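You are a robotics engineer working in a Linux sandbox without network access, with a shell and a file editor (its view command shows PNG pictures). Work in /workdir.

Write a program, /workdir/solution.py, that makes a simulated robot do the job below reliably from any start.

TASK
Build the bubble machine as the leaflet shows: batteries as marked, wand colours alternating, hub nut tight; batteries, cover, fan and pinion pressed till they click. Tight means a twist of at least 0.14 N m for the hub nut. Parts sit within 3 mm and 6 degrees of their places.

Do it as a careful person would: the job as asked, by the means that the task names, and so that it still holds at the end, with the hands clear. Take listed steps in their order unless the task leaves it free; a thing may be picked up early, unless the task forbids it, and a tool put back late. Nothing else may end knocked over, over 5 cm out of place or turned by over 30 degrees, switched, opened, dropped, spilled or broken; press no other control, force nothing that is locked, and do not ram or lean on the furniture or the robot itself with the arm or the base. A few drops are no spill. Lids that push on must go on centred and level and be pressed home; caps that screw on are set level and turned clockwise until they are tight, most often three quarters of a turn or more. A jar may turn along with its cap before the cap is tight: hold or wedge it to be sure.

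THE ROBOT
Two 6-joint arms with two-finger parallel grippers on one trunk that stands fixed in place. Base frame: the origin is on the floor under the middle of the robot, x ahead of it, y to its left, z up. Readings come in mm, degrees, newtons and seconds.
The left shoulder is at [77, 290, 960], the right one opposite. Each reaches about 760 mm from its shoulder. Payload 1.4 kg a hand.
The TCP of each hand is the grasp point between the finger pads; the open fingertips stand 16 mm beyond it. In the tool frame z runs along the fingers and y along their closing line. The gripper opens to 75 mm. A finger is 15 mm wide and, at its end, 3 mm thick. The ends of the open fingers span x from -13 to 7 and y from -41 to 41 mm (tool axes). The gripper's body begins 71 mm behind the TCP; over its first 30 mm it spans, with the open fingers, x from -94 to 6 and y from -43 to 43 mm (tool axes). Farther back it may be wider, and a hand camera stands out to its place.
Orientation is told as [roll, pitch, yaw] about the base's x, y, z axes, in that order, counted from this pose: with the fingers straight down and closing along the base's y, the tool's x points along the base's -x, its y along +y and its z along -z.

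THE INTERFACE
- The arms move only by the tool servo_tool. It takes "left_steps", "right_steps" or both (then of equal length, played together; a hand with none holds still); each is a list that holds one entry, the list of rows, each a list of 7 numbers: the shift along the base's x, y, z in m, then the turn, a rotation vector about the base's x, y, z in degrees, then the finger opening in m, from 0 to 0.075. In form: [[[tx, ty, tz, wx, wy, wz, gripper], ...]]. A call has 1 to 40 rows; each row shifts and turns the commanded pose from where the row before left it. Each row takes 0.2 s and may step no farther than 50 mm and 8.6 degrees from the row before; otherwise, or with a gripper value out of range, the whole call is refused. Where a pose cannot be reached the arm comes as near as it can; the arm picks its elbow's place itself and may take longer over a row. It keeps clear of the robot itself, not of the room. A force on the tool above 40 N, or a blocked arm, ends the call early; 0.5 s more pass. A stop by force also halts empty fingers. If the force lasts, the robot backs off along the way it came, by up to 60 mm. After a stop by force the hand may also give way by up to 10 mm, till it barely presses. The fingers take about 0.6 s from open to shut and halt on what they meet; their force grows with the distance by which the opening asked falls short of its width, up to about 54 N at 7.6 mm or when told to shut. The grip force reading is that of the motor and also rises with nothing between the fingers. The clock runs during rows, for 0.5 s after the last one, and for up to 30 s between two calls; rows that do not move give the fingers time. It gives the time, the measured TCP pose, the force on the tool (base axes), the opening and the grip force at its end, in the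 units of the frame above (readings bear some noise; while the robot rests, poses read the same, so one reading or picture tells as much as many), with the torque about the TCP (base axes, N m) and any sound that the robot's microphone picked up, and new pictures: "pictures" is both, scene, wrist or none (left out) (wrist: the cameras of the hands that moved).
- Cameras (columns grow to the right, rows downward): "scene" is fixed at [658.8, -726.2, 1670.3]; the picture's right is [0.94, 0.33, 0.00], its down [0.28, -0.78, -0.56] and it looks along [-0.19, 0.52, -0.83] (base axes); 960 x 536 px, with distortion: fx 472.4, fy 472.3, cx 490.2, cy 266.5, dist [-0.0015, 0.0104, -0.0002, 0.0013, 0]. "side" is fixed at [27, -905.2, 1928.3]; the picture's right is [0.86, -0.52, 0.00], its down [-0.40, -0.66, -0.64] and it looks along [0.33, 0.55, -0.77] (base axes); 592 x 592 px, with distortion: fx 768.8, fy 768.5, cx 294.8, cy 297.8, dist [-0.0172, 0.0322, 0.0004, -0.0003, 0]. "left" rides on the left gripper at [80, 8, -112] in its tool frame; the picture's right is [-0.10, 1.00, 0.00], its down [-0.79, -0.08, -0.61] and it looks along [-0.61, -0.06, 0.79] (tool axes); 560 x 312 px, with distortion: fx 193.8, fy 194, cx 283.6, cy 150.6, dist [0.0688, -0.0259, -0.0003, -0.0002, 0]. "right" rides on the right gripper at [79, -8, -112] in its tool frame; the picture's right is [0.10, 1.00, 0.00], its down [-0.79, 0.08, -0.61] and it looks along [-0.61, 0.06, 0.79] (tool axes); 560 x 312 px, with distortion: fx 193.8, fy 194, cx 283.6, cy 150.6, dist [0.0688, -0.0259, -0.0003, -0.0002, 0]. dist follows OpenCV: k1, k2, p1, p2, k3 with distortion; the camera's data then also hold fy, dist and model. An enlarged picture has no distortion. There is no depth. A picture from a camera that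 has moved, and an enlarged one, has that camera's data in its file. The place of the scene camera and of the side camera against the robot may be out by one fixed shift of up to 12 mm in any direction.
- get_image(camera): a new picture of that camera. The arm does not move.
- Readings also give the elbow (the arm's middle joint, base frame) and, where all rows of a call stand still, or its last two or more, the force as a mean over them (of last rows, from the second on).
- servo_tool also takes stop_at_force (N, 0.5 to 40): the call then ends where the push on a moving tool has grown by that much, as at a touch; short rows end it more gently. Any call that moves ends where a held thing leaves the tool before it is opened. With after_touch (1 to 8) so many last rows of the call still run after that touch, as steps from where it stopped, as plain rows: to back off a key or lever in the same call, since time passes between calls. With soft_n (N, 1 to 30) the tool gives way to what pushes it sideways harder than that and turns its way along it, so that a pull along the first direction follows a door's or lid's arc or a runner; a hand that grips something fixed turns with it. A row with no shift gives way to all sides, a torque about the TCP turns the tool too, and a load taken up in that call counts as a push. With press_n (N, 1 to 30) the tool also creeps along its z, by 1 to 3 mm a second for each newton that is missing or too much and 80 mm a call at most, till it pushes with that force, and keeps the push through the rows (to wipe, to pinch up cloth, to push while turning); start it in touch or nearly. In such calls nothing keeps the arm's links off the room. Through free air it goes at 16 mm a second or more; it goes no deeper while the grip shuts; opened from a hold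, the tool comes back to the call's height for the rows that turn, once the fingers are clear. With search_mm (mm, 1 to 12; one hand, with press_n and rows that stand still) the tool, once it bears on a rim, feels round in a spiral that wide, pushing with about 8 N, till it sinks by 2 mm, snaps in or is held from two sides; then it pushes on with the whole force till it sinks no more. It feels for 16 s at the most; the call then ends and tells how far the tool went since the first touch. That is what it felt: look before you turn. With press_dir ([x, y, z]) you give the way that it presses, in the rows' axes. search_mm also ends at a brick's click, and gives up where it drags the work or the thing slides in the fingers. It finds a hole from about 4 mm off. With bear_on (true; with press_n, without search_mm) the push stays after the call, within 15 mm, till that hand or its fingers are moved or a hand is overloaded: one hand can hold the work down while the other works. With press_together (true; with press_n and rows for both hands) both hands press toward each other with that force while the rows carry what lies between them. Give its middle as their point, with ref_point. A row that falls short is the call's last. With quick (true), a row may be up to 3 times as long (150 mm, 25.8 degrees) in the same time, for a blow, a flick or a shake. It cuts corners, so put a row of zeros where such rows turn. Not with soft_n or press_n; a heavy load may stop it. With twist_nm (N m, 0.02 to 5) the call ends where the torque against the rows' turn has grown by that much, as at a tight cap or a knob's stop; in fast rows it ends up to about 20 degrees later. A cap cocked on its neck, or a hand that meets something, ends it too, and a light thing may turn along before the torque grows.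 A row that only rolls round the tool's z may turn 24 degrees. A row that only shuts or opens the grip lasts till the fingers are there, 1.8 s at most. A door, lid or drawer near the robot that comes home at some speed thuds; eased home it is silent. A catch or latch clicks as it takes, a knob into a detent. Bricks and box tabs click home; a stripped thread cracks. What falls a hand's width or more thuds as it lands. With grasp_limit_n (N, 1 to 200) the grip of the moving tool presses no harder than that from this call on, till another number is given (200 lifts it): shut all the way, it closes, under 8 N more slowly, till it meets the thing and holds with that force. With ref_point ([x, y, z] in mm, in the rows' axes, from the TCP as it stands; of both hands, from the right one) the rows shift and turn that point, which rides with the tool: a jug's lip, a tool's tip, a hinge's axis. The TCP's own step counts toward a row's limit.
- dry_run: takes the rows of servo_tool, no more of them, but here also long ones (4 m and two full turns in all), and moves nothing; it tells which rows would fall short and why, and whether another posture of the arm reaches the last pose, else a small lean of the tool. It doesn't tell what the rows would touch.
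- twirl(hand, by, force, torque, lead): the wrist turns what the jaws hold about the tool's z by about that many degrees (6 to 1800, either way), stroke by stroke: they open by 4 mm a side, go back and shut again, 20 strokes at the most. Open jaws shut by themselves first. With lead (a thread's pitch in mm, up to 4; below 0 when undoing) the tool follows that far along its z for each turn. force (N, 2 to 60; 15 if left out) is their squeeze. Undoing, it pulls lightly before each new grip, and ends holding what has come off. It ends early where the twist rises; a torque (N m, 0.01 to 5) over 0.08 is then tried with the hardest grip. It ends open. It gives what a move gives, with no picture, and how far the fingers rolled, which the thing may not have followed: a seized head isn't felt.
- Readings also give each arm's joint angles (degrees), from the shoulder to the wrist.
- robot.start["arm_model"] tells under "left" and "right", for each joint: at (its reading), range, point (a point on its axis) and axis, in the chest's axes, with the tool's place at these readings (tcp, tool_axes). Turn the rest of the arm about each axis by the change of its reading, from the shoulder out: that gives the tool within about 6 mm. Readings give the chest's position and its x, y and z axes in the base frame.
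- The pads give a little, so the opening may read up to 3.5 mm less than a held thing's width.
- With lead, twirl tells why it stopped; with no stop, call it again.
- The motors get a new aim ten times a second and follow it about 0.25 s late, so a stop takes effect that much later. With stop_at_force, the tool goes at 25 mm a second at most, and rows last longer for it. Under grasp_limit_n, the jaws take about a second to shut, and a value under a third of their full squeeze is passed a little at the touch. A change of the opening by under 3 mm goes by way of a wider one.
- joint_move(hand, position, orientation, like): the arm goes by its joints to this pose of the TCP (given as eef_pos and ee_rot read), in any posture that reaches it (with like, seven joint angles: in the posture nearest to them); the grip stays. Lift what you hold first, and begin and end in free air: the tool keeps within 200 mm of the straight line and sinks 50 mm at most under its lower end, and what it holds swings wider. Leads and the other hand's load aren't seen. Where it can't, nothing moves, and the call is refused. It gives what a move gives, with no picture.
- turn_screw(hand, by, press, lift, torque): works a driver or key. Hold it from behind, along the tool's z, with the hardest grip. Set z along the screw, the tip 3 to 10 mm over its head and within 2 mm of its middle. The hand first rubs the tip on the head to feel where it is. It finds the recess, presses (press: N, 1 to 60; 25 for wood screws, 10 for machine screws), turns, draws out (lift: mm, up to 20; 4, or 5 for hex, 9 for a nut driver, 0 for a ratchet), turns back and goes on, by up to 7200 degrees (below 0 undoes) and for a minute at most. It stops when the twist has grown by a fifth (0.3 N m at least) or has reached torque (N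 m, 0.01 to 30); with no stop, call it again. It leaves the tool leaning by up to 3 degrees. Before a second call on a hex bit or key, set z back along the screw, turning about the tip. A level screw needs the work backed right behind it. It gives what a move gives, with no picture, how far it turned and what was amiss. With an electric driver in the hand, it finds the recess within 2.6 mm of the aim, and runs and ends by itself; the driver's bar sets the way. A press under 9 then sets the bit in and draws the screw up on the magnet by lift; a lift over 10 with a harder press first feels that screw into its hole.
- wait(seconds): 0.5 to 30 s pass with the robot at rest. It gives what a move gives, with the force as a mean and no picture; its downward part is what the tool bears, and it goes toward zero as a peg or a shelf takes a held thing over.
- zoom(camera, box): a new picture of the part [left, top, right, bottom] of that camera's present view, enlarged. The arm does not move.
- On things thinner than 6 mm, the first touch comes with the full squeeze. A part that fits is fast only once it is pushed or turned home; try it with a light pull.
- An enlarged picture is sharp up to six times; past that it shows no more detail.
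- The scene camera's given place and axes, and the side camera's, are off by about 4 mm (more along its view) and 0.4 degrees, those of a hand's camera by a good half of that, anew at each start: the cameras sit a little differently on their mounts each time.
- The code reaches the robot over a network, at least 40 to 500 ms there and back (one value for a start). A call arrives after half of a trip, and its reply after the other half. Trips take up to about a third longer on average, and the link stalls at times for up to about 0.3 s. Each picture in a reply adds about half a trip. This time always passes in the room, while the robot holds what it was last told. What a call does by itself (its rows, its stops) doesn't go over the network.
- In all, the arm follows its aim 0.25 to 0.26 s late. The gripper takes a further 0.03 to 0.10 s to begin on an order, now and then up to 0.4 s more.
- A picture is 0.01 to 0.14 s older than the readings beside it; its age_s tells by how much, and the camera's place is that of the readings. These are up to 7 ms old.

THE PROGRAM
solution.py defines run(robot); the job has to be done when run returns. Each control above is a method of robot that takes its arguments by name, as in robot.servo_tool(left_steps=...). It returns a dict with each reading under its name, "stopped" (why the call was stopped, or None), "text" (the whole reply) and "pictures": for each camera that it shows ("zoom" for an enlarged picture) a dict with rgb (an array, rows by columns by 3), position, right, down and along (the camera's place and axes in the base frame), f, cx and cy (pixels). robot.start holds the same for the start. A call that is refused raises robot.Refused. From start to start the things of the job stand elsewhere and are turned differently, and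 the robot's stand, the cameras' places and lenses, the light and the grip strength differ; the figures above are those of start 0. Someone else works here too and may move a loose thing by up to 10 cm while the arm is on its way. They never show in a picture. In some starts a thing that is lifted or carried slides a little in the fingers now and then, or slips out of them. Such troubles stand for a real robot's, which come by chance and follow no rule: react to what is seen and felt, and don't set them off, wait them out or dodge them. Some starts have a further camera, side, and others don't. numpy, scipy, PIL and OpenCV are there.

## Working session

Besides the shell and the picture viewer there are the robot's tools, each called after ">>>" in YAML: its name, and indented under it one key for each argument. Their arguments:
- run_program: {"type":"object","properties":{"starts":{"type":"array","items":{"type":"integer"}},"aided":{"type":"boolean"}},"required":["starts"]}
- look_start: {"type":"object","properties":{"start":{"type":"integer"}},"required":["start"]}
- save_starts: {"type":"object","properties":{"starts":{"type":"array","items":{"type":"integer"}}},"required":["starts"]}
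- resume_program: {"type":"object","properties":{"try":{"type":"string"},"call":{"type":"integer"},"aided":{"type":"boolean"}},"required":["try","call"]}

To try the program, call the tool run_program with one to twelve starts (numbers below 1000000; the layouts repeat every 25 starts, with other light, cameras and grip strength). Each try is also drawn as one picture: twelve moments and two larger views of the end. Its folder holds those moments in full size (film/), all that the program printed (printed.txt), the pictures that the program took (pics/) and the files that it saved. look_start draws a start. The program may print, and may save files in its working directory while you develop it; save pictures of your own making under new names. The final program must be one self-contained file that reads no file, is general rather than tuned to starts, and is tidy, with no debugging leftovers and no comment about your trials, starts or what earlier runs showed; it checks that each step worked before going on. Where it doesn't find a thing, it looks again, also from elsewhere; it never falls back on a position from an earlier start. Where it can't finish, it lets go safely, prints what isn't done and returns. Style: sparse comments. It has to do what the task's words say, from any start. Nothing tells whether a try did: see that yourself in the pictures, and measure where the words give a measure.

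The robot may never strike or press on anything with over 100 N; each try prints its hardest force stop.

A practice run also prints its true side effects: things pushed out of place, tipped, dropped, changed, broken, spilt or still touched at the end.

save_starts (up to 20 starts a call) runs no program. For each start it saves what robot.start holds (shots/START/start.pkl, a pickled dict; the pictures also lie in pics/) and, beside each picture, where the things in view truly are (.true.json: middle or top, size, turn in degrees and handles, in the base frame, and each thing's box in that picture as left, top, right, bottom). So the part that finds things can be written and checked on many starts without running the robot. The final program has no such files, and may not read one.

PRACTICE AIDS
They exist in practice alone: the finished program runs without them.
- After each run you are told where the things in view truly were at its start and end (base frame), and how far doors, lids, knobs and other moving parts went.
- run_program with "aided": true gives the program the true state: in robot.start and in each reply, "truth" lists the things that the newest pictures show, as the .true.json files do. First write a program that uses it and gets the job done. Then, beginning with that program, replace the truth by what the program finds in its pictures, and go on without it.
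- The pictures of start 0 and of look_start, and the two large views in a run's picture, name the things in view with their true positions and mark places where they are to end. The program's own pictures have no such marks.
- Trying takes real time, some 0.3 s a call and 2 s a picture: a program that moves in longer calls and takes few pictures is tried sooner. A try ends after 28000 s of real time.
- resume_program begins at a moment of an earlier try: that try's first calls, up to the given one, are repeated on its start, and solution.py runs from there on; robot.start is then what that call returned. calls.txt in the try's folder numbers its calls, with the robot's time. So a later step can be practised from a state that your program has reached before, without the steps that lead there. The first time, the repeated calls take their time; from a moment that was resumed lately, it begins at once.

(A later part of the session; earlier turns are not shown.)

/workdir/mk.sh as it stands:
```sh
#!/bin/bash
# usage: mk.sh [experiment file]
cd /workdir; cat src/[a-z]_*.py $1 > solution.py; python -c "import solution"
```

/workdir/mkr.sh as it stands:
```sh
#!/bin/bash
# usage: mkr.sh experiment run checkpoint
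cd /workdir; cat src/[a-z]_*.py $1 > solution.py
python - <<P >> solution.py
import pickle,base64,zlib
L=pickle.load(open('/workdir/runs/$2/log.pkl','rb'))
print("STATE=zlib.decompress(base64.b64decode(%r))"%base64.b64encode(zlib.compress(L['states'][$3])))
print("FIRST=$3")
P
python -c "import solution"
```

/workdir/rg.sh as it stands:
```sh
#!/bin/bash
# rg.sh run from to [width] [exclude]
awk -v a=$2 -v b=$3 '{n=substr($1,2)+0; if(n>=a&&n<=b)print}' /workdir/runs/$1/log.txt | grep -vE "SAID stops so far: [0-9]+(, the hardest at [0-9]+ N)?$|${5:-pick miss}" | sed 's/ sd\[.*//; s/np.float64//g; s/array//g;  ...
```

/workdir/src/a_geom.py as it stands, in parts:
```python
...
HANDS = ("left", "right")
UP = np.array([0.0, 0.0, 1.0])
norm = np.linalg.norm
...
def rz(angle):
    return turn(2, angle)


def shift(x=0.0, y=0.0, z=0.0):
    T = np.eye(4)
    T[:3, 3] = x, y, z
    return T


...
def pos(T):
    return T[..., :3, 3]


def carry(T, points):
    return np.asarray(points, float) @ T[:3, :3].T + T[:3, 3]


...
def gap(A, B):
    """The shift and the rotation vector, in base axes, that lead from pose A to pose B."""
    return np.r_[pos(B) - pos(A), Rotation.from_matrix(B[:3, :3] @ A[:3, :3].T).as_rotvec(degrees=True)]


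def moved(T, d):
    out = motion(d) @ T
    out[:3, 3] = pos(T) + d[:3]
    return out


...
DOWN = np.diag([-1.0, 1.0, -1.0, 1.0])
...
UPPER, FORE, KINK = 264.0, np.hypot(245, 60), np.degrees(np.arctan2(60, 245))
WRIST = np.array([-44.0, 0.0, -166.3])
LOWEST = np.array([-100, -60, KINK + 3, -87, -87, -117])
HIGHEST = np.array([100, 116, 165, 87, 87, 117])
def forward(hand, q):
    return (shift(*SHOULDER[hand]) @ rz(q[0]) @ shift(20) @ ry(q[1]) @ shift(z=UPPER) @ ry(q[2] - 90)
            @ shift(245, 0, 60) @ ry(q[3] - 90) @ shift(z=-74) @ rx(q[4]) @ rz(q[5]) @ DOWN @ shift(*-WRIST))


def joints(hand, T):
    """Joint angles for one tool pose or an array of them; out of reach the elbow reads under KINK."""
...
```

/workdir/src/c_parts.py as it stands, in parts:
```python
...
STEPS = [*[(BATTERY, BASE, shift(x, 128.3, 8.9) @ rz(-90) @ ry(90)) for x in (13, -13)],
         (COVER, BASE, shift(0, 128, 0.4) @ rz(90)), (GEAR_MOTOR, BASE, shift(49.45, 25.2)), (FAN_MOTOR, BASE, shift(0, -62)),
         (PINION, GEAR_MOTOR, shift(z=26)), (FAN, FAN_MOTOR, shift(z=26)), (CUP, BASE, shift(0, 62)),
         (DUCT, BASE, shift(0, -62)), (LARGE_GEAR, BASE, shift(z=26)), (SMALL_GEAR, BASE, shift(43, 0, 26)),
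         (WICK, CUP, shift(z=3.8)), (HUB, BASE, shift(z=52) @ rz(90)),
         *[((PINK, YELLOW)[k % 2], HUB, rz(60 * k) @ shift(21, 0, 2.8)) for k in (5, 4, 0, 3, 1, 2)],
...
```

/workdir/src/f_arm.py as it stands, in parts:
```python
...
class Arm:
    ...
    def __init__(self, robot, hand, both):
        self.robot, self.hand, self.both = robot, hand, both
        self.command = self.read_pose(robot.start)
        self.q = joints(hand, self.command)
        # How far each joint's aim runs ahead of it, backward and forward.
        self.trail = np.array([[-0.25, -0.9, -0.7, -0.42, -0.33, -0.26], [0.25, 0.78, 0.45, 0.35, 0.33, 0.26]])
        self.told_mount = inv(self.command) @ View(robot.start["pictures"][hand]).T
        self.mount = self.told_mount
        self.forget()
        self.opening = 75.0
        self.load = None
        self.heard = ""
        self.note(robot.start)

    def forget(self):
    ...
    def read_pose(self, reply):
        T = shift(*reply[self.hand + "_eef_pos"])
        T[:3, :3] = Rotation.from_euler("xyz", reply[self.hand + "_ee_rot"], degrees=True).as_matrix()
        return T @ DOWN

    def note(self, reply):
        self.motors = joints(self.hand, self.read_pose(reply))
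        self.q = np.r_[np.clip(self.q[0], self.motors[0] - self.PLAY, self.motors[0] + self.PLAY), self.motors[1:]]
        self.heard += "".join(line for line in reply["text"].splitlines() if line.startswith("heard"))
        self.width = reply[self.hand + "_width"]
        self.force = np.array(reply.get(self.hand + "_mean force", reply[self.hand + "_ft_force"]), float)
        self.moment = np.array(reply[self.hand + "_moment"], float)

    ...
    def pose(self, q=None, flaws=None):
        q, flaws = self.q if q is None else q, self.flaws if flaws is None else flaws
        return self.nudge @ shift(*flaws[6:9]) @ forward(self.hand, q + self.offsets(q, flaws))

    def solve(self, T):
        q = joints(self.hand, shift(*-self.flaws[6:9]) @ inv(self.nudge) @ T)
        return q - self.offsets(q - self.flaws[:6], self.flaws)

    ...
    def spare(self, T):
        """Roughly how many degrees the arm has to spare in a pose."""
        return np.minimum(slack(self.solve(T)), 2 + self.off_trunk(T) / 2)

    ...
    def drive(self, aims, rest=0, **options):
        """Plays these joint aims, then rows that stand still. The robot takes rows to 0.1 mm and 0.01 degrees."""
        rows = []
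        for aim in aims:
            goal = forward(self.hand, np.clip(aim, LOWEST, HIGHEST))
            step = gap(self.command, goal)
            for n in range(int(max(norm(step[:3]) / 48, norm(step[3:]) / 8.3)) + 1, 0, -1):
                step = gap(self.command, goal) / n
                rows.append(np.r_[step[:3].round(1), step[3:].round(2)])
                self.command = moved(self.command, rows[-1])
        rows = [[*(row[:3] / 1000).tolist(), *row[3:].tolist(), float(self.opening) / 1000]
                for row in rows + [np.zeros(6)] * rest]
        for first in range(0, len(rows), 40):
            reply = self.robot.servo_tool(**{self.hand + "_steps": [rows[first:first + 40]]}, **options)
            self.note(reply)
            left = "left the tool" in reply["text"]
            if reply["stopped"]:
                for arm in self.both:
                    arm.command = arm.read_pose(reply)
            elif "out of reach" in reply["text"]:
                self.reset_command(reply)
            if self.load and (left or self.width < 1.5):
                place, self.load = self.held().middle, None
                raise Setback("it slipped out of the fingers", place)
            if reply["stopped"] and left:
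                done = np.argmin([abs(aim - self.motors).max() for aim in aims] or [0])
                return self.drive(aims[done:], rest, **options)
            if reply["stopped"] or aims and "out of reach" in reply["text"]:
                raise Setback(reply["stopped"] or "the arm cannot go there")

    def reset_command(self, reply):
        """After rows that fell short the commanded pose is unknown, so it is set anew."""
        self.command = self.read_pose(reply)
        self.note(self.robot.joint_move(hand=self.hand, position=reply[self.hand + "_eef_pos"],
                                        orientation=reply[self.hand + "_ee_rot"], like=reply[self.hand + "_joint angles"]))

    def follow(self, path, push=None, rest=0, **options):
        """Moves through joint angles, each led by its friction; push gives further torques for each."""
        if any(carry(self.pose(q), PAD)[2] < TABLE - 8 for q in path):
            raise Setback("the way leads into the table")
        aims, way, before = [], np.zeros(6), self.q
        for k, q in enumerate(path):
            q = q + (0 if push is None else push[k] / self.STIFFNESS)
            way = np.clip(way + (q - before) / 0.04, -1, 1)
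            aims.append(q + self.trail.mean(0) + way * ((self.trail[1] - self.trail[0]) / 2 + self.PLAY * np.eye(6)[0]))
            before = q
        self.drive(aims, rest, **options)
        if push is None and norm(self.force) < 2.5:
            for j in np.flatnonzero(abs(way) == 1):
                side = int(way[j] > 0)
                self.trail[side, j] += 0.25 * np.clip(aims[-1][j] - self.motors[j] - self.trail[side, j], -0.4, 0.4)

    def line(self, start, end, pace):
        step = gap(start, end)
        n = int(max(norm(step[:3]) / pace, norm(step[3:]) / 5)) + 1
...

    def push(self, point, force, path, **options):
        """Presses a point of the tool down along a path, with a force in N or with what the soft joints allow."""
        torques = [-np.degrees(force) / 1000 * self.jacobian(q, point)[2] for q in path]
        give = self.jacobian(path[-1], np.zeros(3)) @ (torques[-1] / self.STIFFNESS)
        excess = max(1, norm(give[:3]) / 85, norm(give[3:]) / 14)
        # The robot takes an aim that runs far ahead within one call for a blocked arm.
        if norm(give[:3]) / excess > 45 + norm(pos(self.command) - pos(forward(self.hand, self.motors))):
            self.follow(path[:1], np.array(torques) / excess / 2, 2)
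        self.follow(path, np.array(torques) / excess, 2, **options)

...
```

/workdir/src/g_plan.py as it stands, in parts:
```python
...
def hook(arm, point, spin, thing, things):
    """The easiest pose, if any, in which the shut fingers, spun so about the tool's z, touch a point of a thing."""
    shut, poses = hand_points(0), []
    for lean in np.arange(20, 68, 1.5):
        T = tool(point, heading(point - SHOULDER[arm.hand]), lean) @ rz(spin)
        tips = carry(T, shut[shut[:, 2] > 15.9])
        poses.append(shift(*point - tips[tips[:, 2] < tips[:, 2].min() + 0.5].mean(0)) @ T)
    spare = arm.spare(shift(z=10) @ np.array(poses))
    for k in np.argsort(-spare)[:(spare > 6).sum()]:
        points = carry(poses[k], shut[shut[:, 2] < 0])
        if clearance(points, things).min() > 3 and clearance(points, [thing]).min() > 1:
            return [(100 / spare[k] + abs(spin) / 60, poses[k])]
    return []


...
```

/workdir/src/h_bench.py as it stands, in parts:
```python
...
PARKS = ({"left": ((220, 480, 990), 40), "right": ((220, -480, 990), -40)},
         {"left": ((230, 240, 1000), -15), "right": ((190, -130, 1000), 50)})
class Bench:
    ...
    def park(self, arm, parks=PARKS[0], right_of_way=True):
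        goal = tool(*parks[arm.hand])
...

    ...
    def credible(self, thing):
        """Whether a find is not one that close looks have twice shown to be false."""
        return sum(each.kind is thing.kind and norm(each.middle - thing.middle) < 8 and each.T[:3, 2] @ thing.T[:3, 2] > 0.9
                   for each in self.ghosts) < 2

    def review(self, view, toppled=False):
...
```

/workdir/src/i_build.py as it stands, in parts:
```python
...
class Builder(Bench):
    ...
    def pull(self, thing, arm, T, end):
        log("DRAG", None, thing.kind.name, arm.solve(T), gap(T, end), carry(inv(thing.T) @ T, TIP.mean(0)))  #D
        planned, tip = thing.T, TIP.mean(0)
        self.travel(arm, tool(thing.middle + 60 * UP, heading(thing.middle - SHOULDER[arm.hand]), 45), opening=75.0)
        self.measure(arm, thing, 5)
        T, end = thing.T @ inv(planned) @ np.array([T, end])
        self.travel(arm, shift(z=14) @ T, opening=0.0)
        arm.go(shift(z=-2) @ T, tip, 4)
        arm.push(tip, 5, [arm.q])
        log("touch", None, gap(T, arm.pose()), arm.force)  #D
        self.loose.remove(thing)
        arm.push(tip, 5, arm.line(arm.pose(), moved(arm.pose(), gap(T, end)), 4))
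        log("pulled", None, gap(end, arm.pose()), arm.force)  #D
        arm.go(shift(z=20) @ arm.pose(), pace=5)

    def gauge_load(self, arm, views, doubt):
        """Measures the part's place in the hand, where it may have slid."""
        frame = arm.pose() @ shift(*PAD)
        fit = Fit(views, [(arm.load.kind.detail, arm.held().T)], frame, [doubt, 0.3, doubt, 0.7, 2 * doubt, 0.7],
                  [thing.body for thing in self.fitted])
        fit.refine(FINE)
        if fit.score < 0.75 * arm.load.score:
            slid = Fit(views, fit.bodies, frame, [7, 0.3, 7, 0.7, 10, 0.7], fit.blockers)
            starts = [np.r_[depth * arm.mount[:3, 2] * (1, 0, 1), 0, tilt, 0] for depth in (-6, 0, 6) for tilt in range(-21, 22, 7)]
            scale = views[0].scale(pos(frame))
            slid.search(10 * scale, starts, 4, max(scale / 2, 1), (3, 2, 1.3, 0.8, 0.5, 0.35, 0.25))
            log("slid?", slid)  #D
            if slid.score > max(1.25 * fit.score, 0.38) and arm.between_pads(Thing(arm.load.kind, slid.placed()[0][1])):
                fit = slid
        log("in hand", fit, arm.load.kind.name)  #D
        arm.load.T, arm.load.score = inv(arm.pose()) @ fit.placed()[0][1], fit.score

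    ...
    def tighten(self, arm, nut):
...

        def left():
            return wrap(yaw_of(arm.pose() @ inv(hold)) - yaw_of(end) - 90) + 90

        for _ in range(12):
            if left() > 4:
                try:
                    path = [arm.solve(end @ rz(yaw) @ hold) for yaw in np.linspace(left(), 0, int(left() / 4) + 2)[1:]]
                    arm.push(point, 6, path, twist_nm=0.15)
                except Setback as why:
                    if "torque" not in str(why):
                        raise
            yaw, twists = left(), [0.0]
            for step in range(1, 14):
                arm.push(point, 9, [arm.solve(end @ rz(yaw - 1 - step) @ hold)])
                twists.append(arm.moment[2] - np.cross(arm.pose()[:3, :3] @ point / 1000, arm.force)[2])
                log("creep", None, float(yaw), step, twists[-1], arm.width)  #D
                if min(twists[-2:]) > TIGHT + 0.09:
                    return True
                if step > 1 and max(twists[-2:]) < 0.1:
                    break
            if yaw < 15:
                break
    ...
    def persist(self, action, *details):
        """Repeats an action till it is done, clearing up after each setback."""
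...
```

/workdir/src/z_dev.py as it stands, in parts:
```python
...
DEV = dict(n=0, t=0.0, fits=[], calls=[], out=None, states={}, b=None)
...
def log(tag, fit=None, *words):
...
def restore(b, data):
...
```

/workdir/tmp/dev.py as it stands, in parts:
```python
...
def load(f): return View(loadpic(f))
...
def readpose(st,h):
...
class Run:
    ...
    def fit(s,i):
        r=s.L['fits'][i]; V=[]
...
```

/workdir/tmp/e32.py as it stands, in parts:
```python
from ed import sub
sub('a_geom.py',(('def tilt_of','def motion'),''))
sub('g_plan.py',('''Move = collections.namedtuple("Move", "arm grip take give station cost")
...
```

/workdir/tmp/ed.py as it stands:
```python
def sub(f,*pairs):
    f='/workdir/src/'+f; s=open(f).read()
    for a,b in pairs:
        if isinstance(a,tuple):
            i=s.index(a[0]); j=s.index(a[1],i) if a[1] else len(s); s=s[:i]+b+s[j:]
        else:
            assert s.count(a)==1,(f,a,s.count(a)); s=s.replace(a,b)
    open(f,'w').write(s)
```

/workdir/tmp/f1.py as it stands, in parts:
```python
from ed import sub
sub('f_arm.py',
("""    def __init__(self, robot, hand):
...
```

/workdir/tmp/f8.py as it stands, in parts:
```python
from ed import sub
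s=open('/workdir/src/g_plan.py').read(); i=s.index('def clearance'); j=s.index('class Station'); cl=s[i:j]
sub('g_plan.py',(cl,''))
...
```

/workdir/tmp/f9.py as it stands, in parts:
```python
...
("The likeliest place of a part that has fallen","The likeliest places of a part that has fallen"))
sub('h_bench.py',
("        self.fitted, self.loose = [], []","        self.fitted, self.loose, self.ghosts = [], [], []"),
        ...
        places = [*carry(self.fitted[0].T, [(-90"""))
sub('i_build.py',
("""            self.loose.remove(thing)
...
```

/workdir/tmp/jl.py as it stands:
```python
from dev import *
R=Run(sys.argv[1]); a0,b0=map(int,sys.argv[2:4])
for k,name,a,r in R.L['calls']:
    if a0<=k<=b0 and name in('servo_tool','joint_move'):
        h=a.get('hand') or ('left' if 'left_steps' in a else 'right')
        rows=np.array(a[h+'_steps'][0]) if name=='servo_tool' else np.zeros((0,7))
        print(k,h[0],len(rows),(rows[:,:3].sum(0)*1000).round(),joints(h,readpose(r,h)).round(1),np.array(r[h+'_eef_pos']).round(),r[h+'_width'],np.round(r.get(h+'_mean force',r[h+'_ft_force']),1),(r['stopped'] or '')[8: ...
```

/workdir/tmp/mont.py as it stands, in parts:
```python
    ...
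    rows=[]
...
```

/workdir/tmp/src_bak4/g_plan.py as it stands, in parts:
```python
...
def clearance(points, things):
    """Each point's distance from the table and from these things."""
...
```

```bash
cd /workdir && grep -ho "heard[^|]*" runs/02[345]_*/log.txt | sed 's/[0-9.]\+/N/g' | sort | uniq -c | sort -rn | head; ./rg.sh 025_start30 491 548 120 "locate|base|wheel|pick miss|measure|free|RESULT"; ./rg.sh 025_start30 676 720 120 "locate|base|wheel|pick miss|measure|free"
```

```text
    129 heard: snap
      1 heard: thud, thud
491 PLAN small gear [('right', 16, (12.6), ([39., 71., 49., 23., 0., 1.]), ([6., 47., 84., 26., 31., 47.]))]
505 gripped 14.6 16 [-1.8 -1.1 0.67]
508 slid? #253 0.56 n953 d[2.0 0.0 1.3 1.9 0.1 2.74]
508 in hand small gear #254 0.56 n953 d[2.0 0.0 1.3 1.9 0.1 2.74]
513 slid? #257 0.37 n1247 d[2.2 0.1 2.4 0.8 -0.8 -0.02]
513 in hand small gear #258 0.17 n1212 d[-0.3 -0.0 0.3 0.4 1.6 0.25]
513 aim [-1.3 -1.9 27.4 -2.4 0.9 -0.2] [0.4 0.1 0.39]
515 in hand small gear #260 0.19 n786 d[-0.0 -0.1 0.0 0.0 0.9 0.33]
516 lower 0 [-0.9 -0.3 21.1 -0.0 -0.2 -0.1] [2.9 0.2 -0.3]
517 lower 0 [-0.4 -0.1 18.4 -0.0 0.0 -0.0] [-2.4 0. -0.7]
518 lower 0 [-0.7 -0.0 15.2 0.0 -0.0 -0.0] [0.4 0.3 -0.7]
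519 lower 0 [-0.7 -0. 9.6 0.0 0.0 -0.0] [-2.1 0.1 1.8]
520 lower 0 [-0.7 0.4 6.6 0.1 0.0 0.0] [-0.8 0.6 1.1]
521 lower 0 [-0.4 0.6 3.2 0.3 0.1 0.0] [-0.9 -0.6 3.8]
522 lower 0 [-0.3 0.2 3.1 0.5 0.0 -0.0] [-2. -0.5 4.6]
523 press 3 [-0.9 0.1 2.5 0.3 0.1 -0.0] [-0.3 -0.9 5.24]
524 press 6 [-1.3 0.1 1.7 0.2 0.1 0.1] [-1.0 -0.7 8.21]
525 press 10 [-1.7 0.0 1.0 0.1 0.3 -0.1] [-0.8 -1.5 11.94]
528 slid? #263 0.32 n610 d[2.6 0.5 1.6 -0.3 0.8 -0.74]
528 in hand small gear #264 0.13 n857 d[0.0 0.0 -1.5 0.1 -2.3 0.2 ]
528 seated [0.3 1.2 4.5 2.7 -1.1 -0.3] [-1.2 -0.3 0.19]
528 PECK small gear
531 in hand small gear #267 0.16 n1177 d[-0.1 -0.0 -0.1 -0.6 1.2 0.15]
531 aim [-1.8 0.6 27.1 -0.6 1.2 0.5] [0.2 -0.2 0.6]
533 lower 0 [-1.9 -0.0 24.4 -0.3 -0.4 0.0] [2.7 0. -0.6]
534 lower 0 [-1.6 0.1 22.9 -0.3 -0.4 0.2] [-2.2 -0.5 0.8]
535 lower 0 [-1.8 -0.0 22.7 -0.4 -0.3 0.2] [-2.1 0.6 2.5]
536 lower 0 [-0.9 -0.0 16.6 -0.4 -0.3 0.2] [-0.6 -0.6 0.3]
537 lower 0 [-0.9 -0.1 15.8 -0.4 -0.4 0.2] [0.3 0.5 0.7]
538 lower 0 [-0.2 -0.0 5.4 -0.4 0.1 0.2] [-3.7 -0.9 0.2]
539 lower 0 [-0.3 0.1 4.2 -0.3 0.2 0.0] [-2.4 -2.6 5.5]
540 press 3 [-1.1 0.4 3.6 0.0 0.3 -0.2] [-0.3 -0.4 6.39]
541 press 6 [-1.4 -0.2 3.2 0.3 0.2 -0.1] [-0.5 -0.7 7.81]
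542 press 10 [-1.9 -0.8 2.7 0.1 0.3 -0.0] [-1.0 -1.0 12.14]
545 in hand small gear #270 0.14 n1075 d[-0.1 -0.0 0.2 -0.3 0.9 0.02]
545 seated [0.4 0.3 5.8 -0.2 0.4 0.3] [-2.1 -0.0 0.55]
545 PECK small gear
548 in hand small gear #273 0.15 n1139 d[0.1 0.0 -0.0 0.0 -0.2 0.15]
548 aim [2.0 0.1 29.1 0.2 -0.0 0.0] [-0.9 0.2 -1.2]
676 lower 0 [4.4 -2.0 8.1 -0.4 -0.5 0.1 ] [-1.6 1.3 2.7]
680 PLAN small gear [('right', 16, (7.5), ([-27., 40., 105., 14., -2., -3.]), ([12., 49., 74., 35., 3., 7.]))]
694 gripped 14.6 16 [-0.1 -0.2 -0.42]
698 slid? #307 0.53 n906 d[2.1 -0.0 1.9 -0.7 0.3 0.44]
698 in hand small gear #308 0.53 n906 d[2.1 -0.0 1.9 -0.7 0.3 0.44]
703 slid? #311 0.36 n1166 d[-0.0 0.0 0.1 -0.0 0.8 -0.32]
703 in hand small gear #312 0.36 n1168 d[-0.0 0.0 0.1 -0.0 0.8 -0.32]
703 aim [0.7 0.4 29.5 -0.5 0.6 0.4 ] [0.4 0.2 0.41]
705 in hand small gear #314 0.45 n677 d[-0.1 -0.0 0.1 -0.1 -0.6 0.16]
706 lower 0 [0.1 0.3 20.3 -0.1 -0.3 0.3] [-3.5 -0.8 0.6]
707 lower 0 [-1.7 0.1 18.2 -0.0 -0.1 0.4] [0.1 1.1 1.1]
708 lower 0 [-0.2 0.4 16.3 -0.0 -0.2 0.3] [-0.7 0.1 0.6]
709 lower 0 [-0.5 -0. 12.0 -0.0 -0.1 0.3] [1.3 1.1 0.1]
710 lower 0 [-0.1 0.2 3.5 0.0 -0.3 0.4] [1.5 0.1 0.8]
711 lower 0 [0.3 0.3 -0.7 0.1 -0.1 0.1] [-3.6 0.5 3. ]
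712 press 6 [-1.0 0.2 -1.0 0.1 0.0 0.1] [0.5 0.2 8.18]
715 in hand small gear #317 0.39 n761 d[0.3 -0.0 -0.6 -0.3 0.1 -0.19]
715 seated [0.4 0.5 0.1 0.6 -0.0 0.4] [-1.5 -0.0 2.08]
719 RESULT small gear [0.2 0.5 0.1 0.5 -0.1 -0.1] #321 0.42 n927 d[0.2 0.5 0. 0. 0. -0.14]
719 PLAN foam wick [('right', 22, (10.0), ([7., 64., 54., 30., 1., 4.]), ([22., 38., 99., 11., -2., -0.]))]
```

```bash
cd /workdir && ./rg.sh 025_start36 163 260 170 "locate|base|wheel|pick miss|lower|press|in hand|slid"; cd tmp; python jl.py 025_start36 176 215 | tr -s ' ' | cut -c1-90
```

```text
163 free #74 0.70 n279 d[0.5 0.0 -0.0 0.7 0.0 -0.12]
163 RESULT cover [0.5 -0.0 -0.0 0.7 0.0 -0.0] #75 0.67 n308 d[0.5 -0.0 -0. 0. -0. -0.03]
163 PLAN gear motor [('right', 28, (8.4), ([45., 42., 96., 30., 3., 1.]), ([22., 57., 62., 49., 6., 15.]))]
167 measure gear motor #77 0.66 n529 d[-0.4 -0.3 0.1 0.1 0.4 0. ]
169 measure gear motor #78 0.69 n522 d[-0.0 0.3 -0.3 -0.1 0.1 0. ]
171 measure gear motor #79 0.72 n517 d[-0.1 -0.6 0.2 0.0 0.0 0. ]
173 measure gear motor #80 0.72 n517 d[0.1 0. 0.1 -0.0 -0.0 -0. ]
174 gripped 26.8 28 [-0.8 -1.0 0.13]
178 SAID stopped in row 8 (right hand): the held thing left the tool; the commanded pose is now the measured one
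178 SETBACK it slipped out of the fingers
185 PLAN gear motor []
185 SETBACK it is out of reach
189 PLAN gear motor []
189 SETBACK it is out of reach
193 PLAN gear motor []
193 SETBACK it is out of reach
251 rummage [((0.56), ([501., -135., 781.]), ([0.2, 0.2, 0.9])), ((0.37), ([673., 25., 756.]), ([-0.8, 0.2, -0.5])), ((0.34), ([445., -230., 787.]), ([-0.3, -0. , 1. ]))]
251 PLAN gear motor [('right', 28, (12.9), ([23., 57., 62., 49., 7., 16.]), ([30., 62., 56., 65., -33., -92.]))]
254 measure gear motor #96 0.67 n362 d[0.2 -0.0 -0.2 0.0 -0.1 1.41]
256 measure gear motor #97 0.68 n349 d[-0.1 -0.4 -0.2 -0.0 0.0 -0.34]
258 measure gear motor #98 0.69 n350 d[-0.5 0.2 0.3 -0.0 0.0 -0.58]
178 r 8 [ -5. 7. -54.] [22.5 54.9 62.8 50.6 6.5 15.3] [ 508. -107. 807.] 2.2 [-0.3 0. 0.5]
179 r 3 [ 1. -1. 0.] [22.4 54.9 62.7 50.7 6.5 15.3] [ 509. -107. 807.] 2.5 [-1.6 -0.6 0.1]
180 r 2 [0. 0. 0.] [22.4 55. 62.6 50.7 6.5 15.3] [ 509. -108. 807.] 10.5 [-1.6 -0.6 -0.2] 
182 r 3 [ 3. 1. 23.] [22.3 54.2 61.2 53. 6.4 15.4] [ 508. -108. 819.] 10.5 [-0.1 0.3 -0.2]
183 r 9 [-41. -24. 44.] [21.9 47. 62.9 63.8 1.6 -4.1] [ 472. -126. 870.] 74.6 [2.3 1. 0.3]
187 r 6 [ 19. 17. -10.] [22.4 49.7 57.9 63.1 1.4 -4.2] [ 490. -115. 869.] 74.6 [-0.7 -1. -
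191 r 4 [-6. -9. 8.] [22. 49. 59.7 63.7 1.6 -4. ] [ 483. -121. 868.] 74.6 [ 2.3 1.1 -0.2] 
195 r 3 [ 4. 8. -7.] [22.3 49.1 58.9 63.2 1.5 -4.1] [ 487. -117. 870.] 74.6 [-2. -1.2 -0.5
198 r 25 [-251. -319. 127.] [-38.9 1.9 100.3 80.5 2. -3.8] [ 241. -435. 993.] 74.6 [ 1.5 -
```

```bash
cd /workdir/tmp && python - <<'E'
from ed import sub
sub('a_geom.py',("LOWEST = np.array([-100, -60, KINK + 3,","LOWEST = np.array([-100, -60, KINK + 12,"))
sub('g_plan.py',("[:(spare > 6).sum()]","[:(spare > 3).sum()]"),("[(100 / spare[k] + abs(spin) / 60","[(100 / (spare[k] + 6) + abs(spin) / 60"))
sub('f_arm.py',
("""            elif "out of reach" in reply["text"]:
                self.reset_command(reply)
""","""            astray = "out of reach" in reply["text"] or reply[self.hand + "_joint angles"][3] < KINK + 3
            if astray:
                self.bend_elbow(reply)
"""),
("""or aims and "out of reach" in reply["text"]:""","""or aims and astray:"""),
(("    def reset_command(self, reply):","    def follow("),'''    def bend_elbow(self, reply):
        """Sets the commanded pose anew, a little higher, after rows that fell short or stretched the elbow through."""
        bend = max(KINK + 26 - self.motors[2], 0)
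        q = np.clip(self.motors + (0, -bend / 2 - 1, bend, -bend / 2, 0, 0), LOWEST, HIGHEST)
        like = list(reply[self.hand + "_joint angles"])
        like[1], like[3], like[4] = q[1:4].tolist()
        self.command = forward(self.hand, q)
        turn = Rotation.from_matrix((self.command @ DOWN)[:3, :3]).as_euler("xyz", degrees=True)
        self.note(self.robot.joint_move(hand=self.hand, position=pos(self.command).tolist(), orientation=turn.tolist(), like=like))

'''),
("""    def push(self, point, force, path, **options):
        \"\"\"Presses a point of the tool down along a path, with a force in N or with what the soft joints allow.\"\"\"
""","""    def push(self, point, force, path, lead=85.0, **options):
        \"\"\"Presses a point of the tool down along a path, with a force in N or by aiming at most lead mm beyond it.\"\"\"
"""),
("norm(give[:3]) / 85, norm(give[3:]) / 14)","norm(give[:3]) / lead, 6 * norm(give[3:]) / lead)"))
sub('i_build.py',
("arm.push(tip, 5, [arm.q])","arm.push(tip, 5, [arm.q], 30)"),
("gap(T, end)), 4))","gap(T, end)), 4), 30)"),
("arm.push(point, 6, path, twist_nm=0.15)","arm.push(point, 6, path, 50, twist_nm=0.15)"),
("[arm.solve(end @ rz(yaw - 1 - step) @ hold)])","[arm.solve(end @ rz(yaw - 1 - step) @ hold)], 60)"),
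("if fit.score < 0.75 * arm.load.score:","if fit.score < max(0.75 * arm.load.score, 0.3):"),
("slid.score > max(1.25 * fit.score, 0.38)","slid.score > max(1.25 * fit.score, fit.score + 0.1, 0.28)"))
sub('h_bench.py',
('''        """Whether a find is not one that close looks have twice shown to be false."""
        return sum(each.kind is thing.kind and norm(each.middle - thing.middle) < 8 and each.T[:3, 2] @ thing.T[:3, 2] > 0.9
                   for each in self.ghosts) < 2
''','''        """Whether a find lies outside the machine and is not one that close looks have twice shown to be false."""
        refuted = sum(each.kind is thing.kind and norm(each.middle - thing.middle) < 8 and each.T[:3, 2] @ thing.T[:3, 2] > 0.9
                      for each in self.ghosts)
        return refuted < 2 and clearance(carry(thing.T, thing.kind.points) + 6 * UP, self.fitted).min() > -5
'''))
E
python p1.py 5 7 6 9 13 2 17 | cut -c1-420; python - <<'E'
import pickle
L=pickle.load(open('/workdir/runs/025_start57/log.pkl','rb'))
for k,name,a,r in L['calls']:
    if 904<=k<=914 and 'right_joint angles' in r: print(k,r['right_joint angles'],type(r['right_joint angles']))
E
```

```text
5 15s fan:lr13; drag hub J3=39 q6=-88 [-105. 32.]
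7 9s pink:rr18; drag hub nut J3=50 q6=-63 [-110. 10.]
6 22s fetch pinion w13 11; drag hub nut J3=29 q6=-98 [-36. -17.]; fetch hub nut w30 22; gear motor:l40; fan motor:lr16; pinion:l21; fan:lr16; small gear:lr26; yellow:r19; pink:r20; pink:r17; yellow:r20; yellow:r17
9 10s drag hub J3=70 q6=63 [-110. 7.]; yellow:rl36
13 8s fetch yellow w5 15
2 12s drag yellow J3=52 q6=62 [-62. 91.]; fetch yellow w5 11; yellow:lr17
17 10s drag yellow J3=60 q6=63 [-110. -4.]; yellow:rr21; drag yellow J3=62 q6=-0 [-107. 25.]
904 [-0.7, 51.0, 0.0, 82.1, -2.7, 89.6, -96.3] <class 'list'>
905 [-4.7, 73.8, 0.0, 16.3, 57.3, 90.8, -1.3] <class 'list'>
908 [-4.7, 74.5, 0.0, 15.7, 58.3, 90.8, -1.3] <class 'list'>
909 [-4.4, 74.1, 0.0, 15.3, 57.7, 91.2, -1.8] <class 'list'>
910 [-4.5, 72.2, 0.0, 14.9, 56.3, 91.0, -1.8] <class 'list'>
912 [-5.0, 80.2, 0.0, 15.4, 61.8, 90.4, -0.1] <class 'list'>
914 [-4.8, 82.2, 0.0, 22.6, 64.0, 90.4, -0.1] <class 'list'>
```

```bash
cd /workdir/tmp && python - <<'E'
import pickle,numpy as np
np.set_printoptions(precision=1,suppress=True,linewidth=170)
L=pickle.load(open('/workdir/runs/025_start57/log.pkl','rb'))
for k,name,a,r in L['calls']:
    if 909<=k<=924 and 'right_joint angles' in r:
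        print(k,name[:5],r['t'],r['right_joint angles'],r['right_eef_pos'],r['right_ft_force'],r['right_moment'])
        if k in(910,): print(a)
        if k in (912,914): print((np.array(a['right_steps'][0])[:,[0,2,4]]*[1000,1000,1]).T)
st=pickle.load(open('/workdir/shots/0/start.pkl','rb'))
print([ (j['range']) for j in (st['arm_model']['right']['joints'] if isinstance(st['arm_model']['right'],dict) and 'joints' in st['arm_model']['right'] else [])], list(st['arm_model']['right'].keys()))
E
ls ../runs/025_start57/film | tail -4
```

```text
909 servo 1474.5 [-4.4, 74.1, 0.0, 15.3, 57.7, 91.2, -1.8] [669.9, -352.0, 869.7] [-0.6, 1.0, 1.0] [0.04, -0.04, -0.01]
910 joint 1475.4 [-4.5, 72.2, 0.0, 14.9, 56.3, 91.0, -1.8] [678.5, -353.0, 894.0] [-0.6, 0.5, 1.2] [-0.01, -0.06, 0.0]
{'hand': 'right', 'position': [669.9, -352.0, 869.7], 'orientation': [-2.3, -32.9, -2.3], 'like': [-4.4, 74.1, 0.0, 15.3, 57.7, 91.2, -1.8]}
912 servo 1479.5 [-5.0, 80.2, 0.0, 15.4, 61.8, 90.4, -0.1] [639.0, -351.5, 801.9] [-2.8, -0.3, 8.5] [-0.03, 0.05, 0.08]
[[  4.2   5.3  -0.7  -1.2  -1.2  -0.5  -4.1  -4.2  -5.8  -5.2  -2.    0.    0. ]
 [ 16.6  13.1   0.1  -0.1  -0.2  -0.1 -21.3 -14.3 -17.6 -14.   -5.3   0.    0. ]
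 [ -2.1  -2.1  -0.   -0.   -0.   -0.    2.3   1.9   2.3   1.9   0.7   0.    0. ]]
914 servo 1484.5 [-4.8, 82.2, 0.0, 22.6, 64.0, 90.4, -0.1] [595.5, -346.5, 747.4] [-41.6, 3.3, 22.1] [0.03, -0.15, 0.02]
[[-6.5  7.1  0.2 -1.4 -1.4 -4.4 -0.1  7.4  7.8  7.5  3.1  0.   0. ]
 [-7.  12.3  3.5  2.   2.5 -9.7  1.7 17.4  6.9  7.3  3.1  0.   0. ]
 [ 1.7 -2.1 -0.3 -0.  -0.   1.7 -0.  -2.6 -2.2 -2.2 -0.9  0.   0. ]]
916 servo 1494.9 [-4.8, 80.9, 0.0, 24.4, 62.7, 90.4, -0.1] [598.0, -346.5, 750.7] [-43.5, 3.5, 22.4] [0.03, -0.13, -0.04]
918 servo 1507.6 [-4.7, 80.8, 0.0, 24.4, 62.6, 90.5, -0.1] [598.4, -345.5, 751.7] [-43.2, 4.7, 22.9] [0.0, -0.14, 0.1]
920 servo 1521.4 [-5.0, 81.1, 0.0, 23.5, 63.3, 90.3, -0.1] [598.1, -348.0, 752.5] [-36.5, 3.5, 21.4] [-0.06, -0.07, 0.0]
922 servo 1535.8 [-4.7, 81.8, 0.0, 23.8, 63.6, 90.5, -0.1] [593.5, -345.2, 745.4] [-51.7, 4.1, 22.7] [-0.03, -0.14, 0.12]
923 servo 1538.5 [-4.8, 81.2, 0.0, 23.3, 63.3, 90.4, -0.1] [598.9, -346.5, 753.1] [-37.3, 3.1, 21.0] [-0.06, -0.06, -0.1]
924 servo 1542.7 [-4.8, 80.6, 0.0, 24.4, 62.7, 90.4, -0.1] [598.8, -346.4, 753.4] [-43.4, 3.2, 22.2] [0.0, -0.18, -0.03]
[] ['at', 'range', 'point', 'axis', 'slides', 'tcp', 'tool_axes']
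08_886s.png
09_1094s.png
10_1280s.png
11_1543s.png
```

```bash
cd /workdir/tmp && cat > q7.py <<'E'
from dev import *
def go(name,a0,b0,minrows=7):
    L=pickle.load(open(f'/workdir/runs/{name}/log.pkl','rb')); cmd={}
    for k,nm,a,r in L['calls']:
        if nm=='joint_move': cmd[a['hand']]=readpose({a['hand']+'_eef_pos':a['position'],a['hand']+'_ee_rot':a['orientation']},a['hand'])
        if nm!='servo_tool': continue
        h='left' if 'left_steps' in a else 'right'
        R=np.array(a[h+'_steps'][0]); M=readpose(r,h)
        if h in cmd:
            Q=[]
            for row in R: cmd[h]=moved(cmd[h],np.r_[row[:3]*1000,row[3:6]]); Q.append(joints(h,cmd[h]))
            if a0<=k<=b0 and len(R)>=minrows and 'twist_nm' not in a and not r['stopped']:
                way=np.sign(Q[-1]-Q[-5]); print(k,len(R),(Q[-1]-joints(h,M)).round(2),way.astype(int),gap(M,cmd[h]).round(1)[:3])
        if r['stopped']:
            cmd={x:readpose(r,x) for x in HANDS}
            if a0<=k<=b0: print(k,'STOP',r['stopped'][29:60])
go('025_start56',1000,1130,20); go('025_start57',835,912); go('025_start39',178,200)
E
python q7.py | tr -s ' '
```

```text
1060 STOP : the torque grew by the amount
1069 40 [-0.3 -0.49 1.78 -1.62 0.13 -0.38] [-1 1 -1 1 1 1] [-0.5 -2.7 -3. ]
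1075 STOP : the held thing left the tool;
1096 40 [-0.47 1. -1.24 1.24 0.78 0.81] [-1 1 -1 1 1 1] [ 0.5 -3.2 -3.1]
1110 40 [-0.4 0.91 -1.1 0.89 0.54 0.53] [-1 1 -1 1 1 1] [ 1.1 -2.8 -2.8]
1121 40 [-0.35 1.11 -1.49 1.08 0.54 0.4 ] [-1 1 -1 1 1 1] [ 1.4 -2.2 -2.8]
836 STOP : the arm was blocked (hand on 
840 7 [ 0.1 -1.22 0.93 -0.75 -0.25 -0.05] [ 1 -1 1 1 -1 -1] [ 0.8 0.6 10.7]
841 33 [ 0.11 2.83 -6.09 3.97 -1.06 -0.19] [ 1 -1 1 -1 -1 -1] [ 0.4 -1.7 0. ]
844 29 [ 0.2 1.36 -1.08 -1.74 -0.41 0.3 ] [-1 1 -1 -1 1 -1] [ 2.5 1.4 -1.6]
847 STOP : the arm was blocked (hand on 
851 7 [ 0.18 -1.1 0.23 -0.58 -0.23 -0.12] [ 1 -1 1 1 -1 -1] [ 2.5 1.6 13.9]
852 31 [ 0.06 2.12 -3.63 1.99 -0.93 -0.11] [-1 1 1 -1 1 1] [ 0.8 -2. -4. ]
855 29 [ 0.07 1.34 -1.18 -1.72 -0.2 0.42] [-1 1 -1 -1 1 -1] [ 3. 0.3 -0.8]
858 STOP : the arm was blocked (hand on 
862 7 [ 0.16 -0.99 0.21 -0.58 -0.2 0.13] [ 1 -1 1 1 -1 -1] [ 2.4 1.5 12.8]
863 33 [ 0.13 2.77 -6.47 3.41 -1.13 -0.22] [ 1 -1 1 -1 -1 1] [ 4.1 -2. 4.5]
866 29 [ 0.04 1.04 -0.76 -1.73 -0.22 0.53] [-1 1 -1 -1 1 -1] [ 2.4 -0.1 -0.2]
869 STOP : the arm was blocked (hand on 
873 7 [ 0.22 -0.53 -0.3 -0.11 -0.42 -0.1 ] [ 1 -1 1 1 -1 -1] [2. 1.6 9.5]
874 33 [ 0.05 1.95 -5.72 2.93 -0.94 -0.09] [-1 -1 1 -1 1 1] [ 5.2 -2.6 9.7]
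876 7 [ 0.22 0.47 -3.44 2.42 -0.84 -0.12] [ 1 -1 1 -1 -1 -1] [ 2.1 -0. 12.2]
877 29 [ 0.23 1.46 -0.1 -1.38 -0.49 0.22] [-1 1 -1 1 1 1] [ -2.2 1.5 -12. ]
880 STOP : the arm was blocked (hand on 
884 7 [ 0.19 -0.54 -1.62 -0.28 -0.29 -0.13] [ 1 -1 1 1 -1 -1] [ 6.6 1.6 20.7]
885 31 [ 0.08 3.07 -5.06 2.68 -1.12 -0.31] [-1 1 1 -1 -1 1] [ 0.9 -2.2 -6.6]
887 7 [ 0.26 1.24 -5.98 4.23 -0.9 -0.15] [ 1 -1 1 1 -1 -1] [ 3.3 0.2 16.6]
888 29 [ 0.16 1.64 -0.85 -1.27 -0.29 0.61] [-1 1 -1 1 1 1] [-0.3 1.2 -8.5]
890 STOP : the arm was blocked (hand on 
894 8 [ 0.18 -0.7 -0.39 0.07 -0.3 -0.12] [ 1 -1 1 1 -1 -1] [ 2.3 1.4 11.7]
895 31 [-0.73 -2.37 6.62 -3.71 1.61 -1.97] [-1 1 1 -1 1 1] [-4. -1.9 -9.1]
897 10 [-0.34 -0.42 4.35 -1.89 1.08 -1.66] [ 1 -1 1 -1 -1 -1] [ -6. 0.9 -20. ]
898 31 [ 0.35 1.14 -0.18 0.18 -1.01 -2.02] [-1 -1 1 -1 1 1] [ -4.5 1.7 -14.6]
899 11 [ 0.46 2.1 -1.69 1.1 -1.24 -2.86] [ 1 1 -1 1 -1 -1] [ -6.1 2.5 -18.4]
902 29 [ 0.55 1.94 0.43 5.12 -0.63 -3.21] [ 1 -1 1 1 1 -1] [-27.3 4. -38.7]
905 30 [-0.72 -3.14 11.3 -4.86 0.95 -2.03] [ 1 -1 1 -1 -1 -1] [-10.8 -2.4 -26.3]
908 31 [ 0.58 -0.27 -0.75 0.56 -0.24 -0.09] [ 1 -1 -1 1 -1 -1] [-0.9 1.4 4.1]
909 34 [-44.24 -70.52 84.27 22.37 0.79 5.27] [-1 -1 1 1 1 1] [-459.5 -128.8 122.8]
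912 STOP ): the arm was blocked (hand on
178 STOP : the held thing left the tool;
182 17 [-0.33 1.06 -1.06 0.35 0.51 0.57] [-1 1 -1 1 1 1] [ 3. -1. -1.5]
185 18 [-0.15 1.47 -1.73 0.99 0.64 -0.44] [-1 1 -1 1 1 -1] [ 2.3 -0. -2.4]
195 33 [-0.16 0.93 -1.24 -0.43 -0.23 -0.23] [-1 1 -1 -1 -1 -1] [ 2.6 -4.2 -0.7]
198 12 [ 0.18 0.89 0.11 -0.9 -0.42 0.25] [ 1 1 1 -1 -1 -1] [ 0.2 0.8 -7.4]
199 30 [ 0.35 0.33 0.78 -1.01 -0.48 -0.2 ] [ 1 1 1 -1 -1 -1] [-0.8 0.3 -4.7]
```

```bash
cd /workdir/tmp && python - <<'E'
from ed import sub
sub('f_arm.py',
("""        self.heard = ""
        self.note(robot.start)""","""        self.heard = ""
        self.adrift = False  # after a stop the commanded pose is only roughly known
        self.note(robot.start)"""),
("""            if reply["stopped"]:
                for arm in self.both:
""","""            if reply["stopped"]:
                self.adrift = True
                for arm in self.both:
"""),
("""        self.drive(aims, rest, **options)
        if push is None and norm(self.force) < 2.5:
""","""        self.drive(aims, rest, **options)
        if push is None and self.adrift and len(path) > 12 and rest:
            self.adrift = False
            if norm(gap(self.pose(), self.pose(path[-1]))[:3]) > 8:
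                log("NOTE adrift", None, gap(self.pose(), self.pose(path[-1])))  #D
                self.command = forward(self.hand, aims[-1] + self.q - path[-1])
        elif push is None and norm(self.force) < 2.5:
"""))
E
cat > ../exp/e11.py <<'E'
def experiment(robot):
    b=Builder(robot); restore(b,STATE)
    arm=b.arms[1]
    for a in b.arms:
        a.command=a.read_pose(robot.start); a.note(robot.start); a.opening=a.width
    def say(tag):
        r=DEV['calls'][-1][3]
        if 'right_eef_pos' in r: print(tag,r['right_joint angles'][1:5],r['right_eef_pos'],pos(arm.command).round(),arm.force.round(),(r['stopped'] or '')[:50])
    r=robot.wait(seconds=0.5); say('start')
    arm.bend_elbow(r); say('bent')
    robot.wait(seconds=1); say('wait')
    try:
        arm.drive([],3); say('zero')
        arm.adrift=True
        arm.go(shift(-30,0,20)@arm.pose(),rest=2); say('in')
        b.park(arm); say('park')
        b.park(arm,PARKS[1]); say('park2')
        b.persist(b.fit_part,*STEPS[-1]); say('nut')
    except Setback as e: print(e); say('setback')
E
cd ..; ./mkr.sh exp/e11.py 025_start57 828
```

```text
(no output)
```

>>> resume_program:
  try: "025_start57"
  call: 909

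```text
start 57: the program ran to its end; ended at 1561 s after 55 calls; force stops 0; side effects: none; picture: runs/026_start57/film.png
truly, at the start (base frame, mm): fan motor middle [672.0, -46.0, 757.0], turned -69.0 degrees; gear motor middle [402.0, 332.0, 758.0], turned -95.0 degrees; fan duct middle [592.0, 310.0, 765.0], turned 133.0 degrees; small gear middle [442.0, 221.0, 749.0], turned 92.0 degrees; large gear middle [350.0, 265.0, 753.0], turned 161.0 degrees; wick holder middle [386.0, -437.0, 755.0], turned 179.0 degrees; foam wick middle [375.0, -257.0, 763.0], turned 32.0 degrees; wand hub middle [559.0, -339.0, 745.0], turned 70.0 degrees; yellow bubble wand middle [336.0, -585.0, 748.0], turned -120.0 degrees; pink bubble wand middle [381.0, -66.0, 748.0], turned -82.0 degrees; yellow bubble wand middle [372.0, -321.0, 748.0], turned 138.0 degrees; pink bubble wand middle [626.0, -458.0, 748.0], turned 66.0 degrees; yellow bubble wand middle [640.0, -204.0, 748.0], turned -138.0 degrees; pink bubble wand middle [475.0, -439.0, 748.0], turned 116.0 degrees; battery middle [463.0, 151.0, 747.0], turned -70.0 degrees; battery middle [349.0, 177.0, 747.0], turned -98.0 degrees
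truly, at the end (base frame, mm): gear motor middle [560.0, -55.0, 777.0], turned -174.0 degrees; fan duct middle [510.0, -142.0, 784.0], turned 103.0 degrees; small gear middle [553.0, -80.0, 794.0], turned 33.0 degrees; large gear middle [510.0, -80.0, 798.0], turned 86.0 degrees; wick holder middle [509.0, -18.0, 774.0], turned -151.0 degrees; foam wick middle [508.0, -18.0, 786.0], turned 53.0 degrees; wand hub middle [510.0, -80.0, 816.0], turned 86.0 degrees; yellow bubble wand middle [548.0, -106.0, 822.0], turned -34.0 degrees; pink bubble wand middle [551.0, -60.0, 822.0], turned 27.0 degrees; yellow bubble wand middle [469.0, -101.0, 822.0], turned -153.0 degrees; pink bubble wand middle [471.0, -55.0, 822.0], turned 146.0 degrees; yellow bubble wand middle [513.0, -34.0, 822.0], turned 87.0 degrees; pink bubble wand middle [507.0, -126.0, 822.0], turned -94.0 degrees; battery cover middle [510.0, 48.0, 770.0], turned -90.0 degrees; fan middle [510.0, -142.0, 792.0], turned -75.0 degrees; pinion middle [560.0, -55.0, 794.0], turned -93.0 degrees
start [74.3, 0.0, 15.3, 58.5] [666.2, -352.1, 866.0] [ 666. -352.  866.] [-1. -0.  0.] 
bent [62.7, 0.0, 37.8, 47.7] [653.1, -350.9, 867.5] [ 655. -351.  875.] [ 4. -0.  1.] 
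wait [62.1, 0.0, 39.7, 46.4] [652.4, -351.3, 865.1] [ 655. -351.  875.] [ 4. -0.  1.] 
zero [62.0, 0.0, 39.7, 46.4] [652.4, -351.3, 865.2] [ 655. -351.  875.] [ 3. -0.  0.] 
in [50.6, 0.0, 56.8, 40.2] [625.0, -351.6, 885.3] [ 623. -354.  892.] [3. 0. 1.] 
park [4.2, 0.0, 98.3, 80.4] [211.6, -480.5, 990.6] [ 209. -479.  993.] [ 1. -1.  0.] 
park2 [-5.3, 0.0, 105.4, 83.0] [184.0, -155.8, 1001.3] [ 182. -156. 1002.] [0. 0. 1.] 
calls 883 sim 1558 wall 154 cpu 16
```

```bash
cd /workdir && python sm.py '026_*'; cp -r src tmp/src_bak5; ./mk.sh
```

```text
57: |840 hub nut: DRAG !842 not where was .|
```

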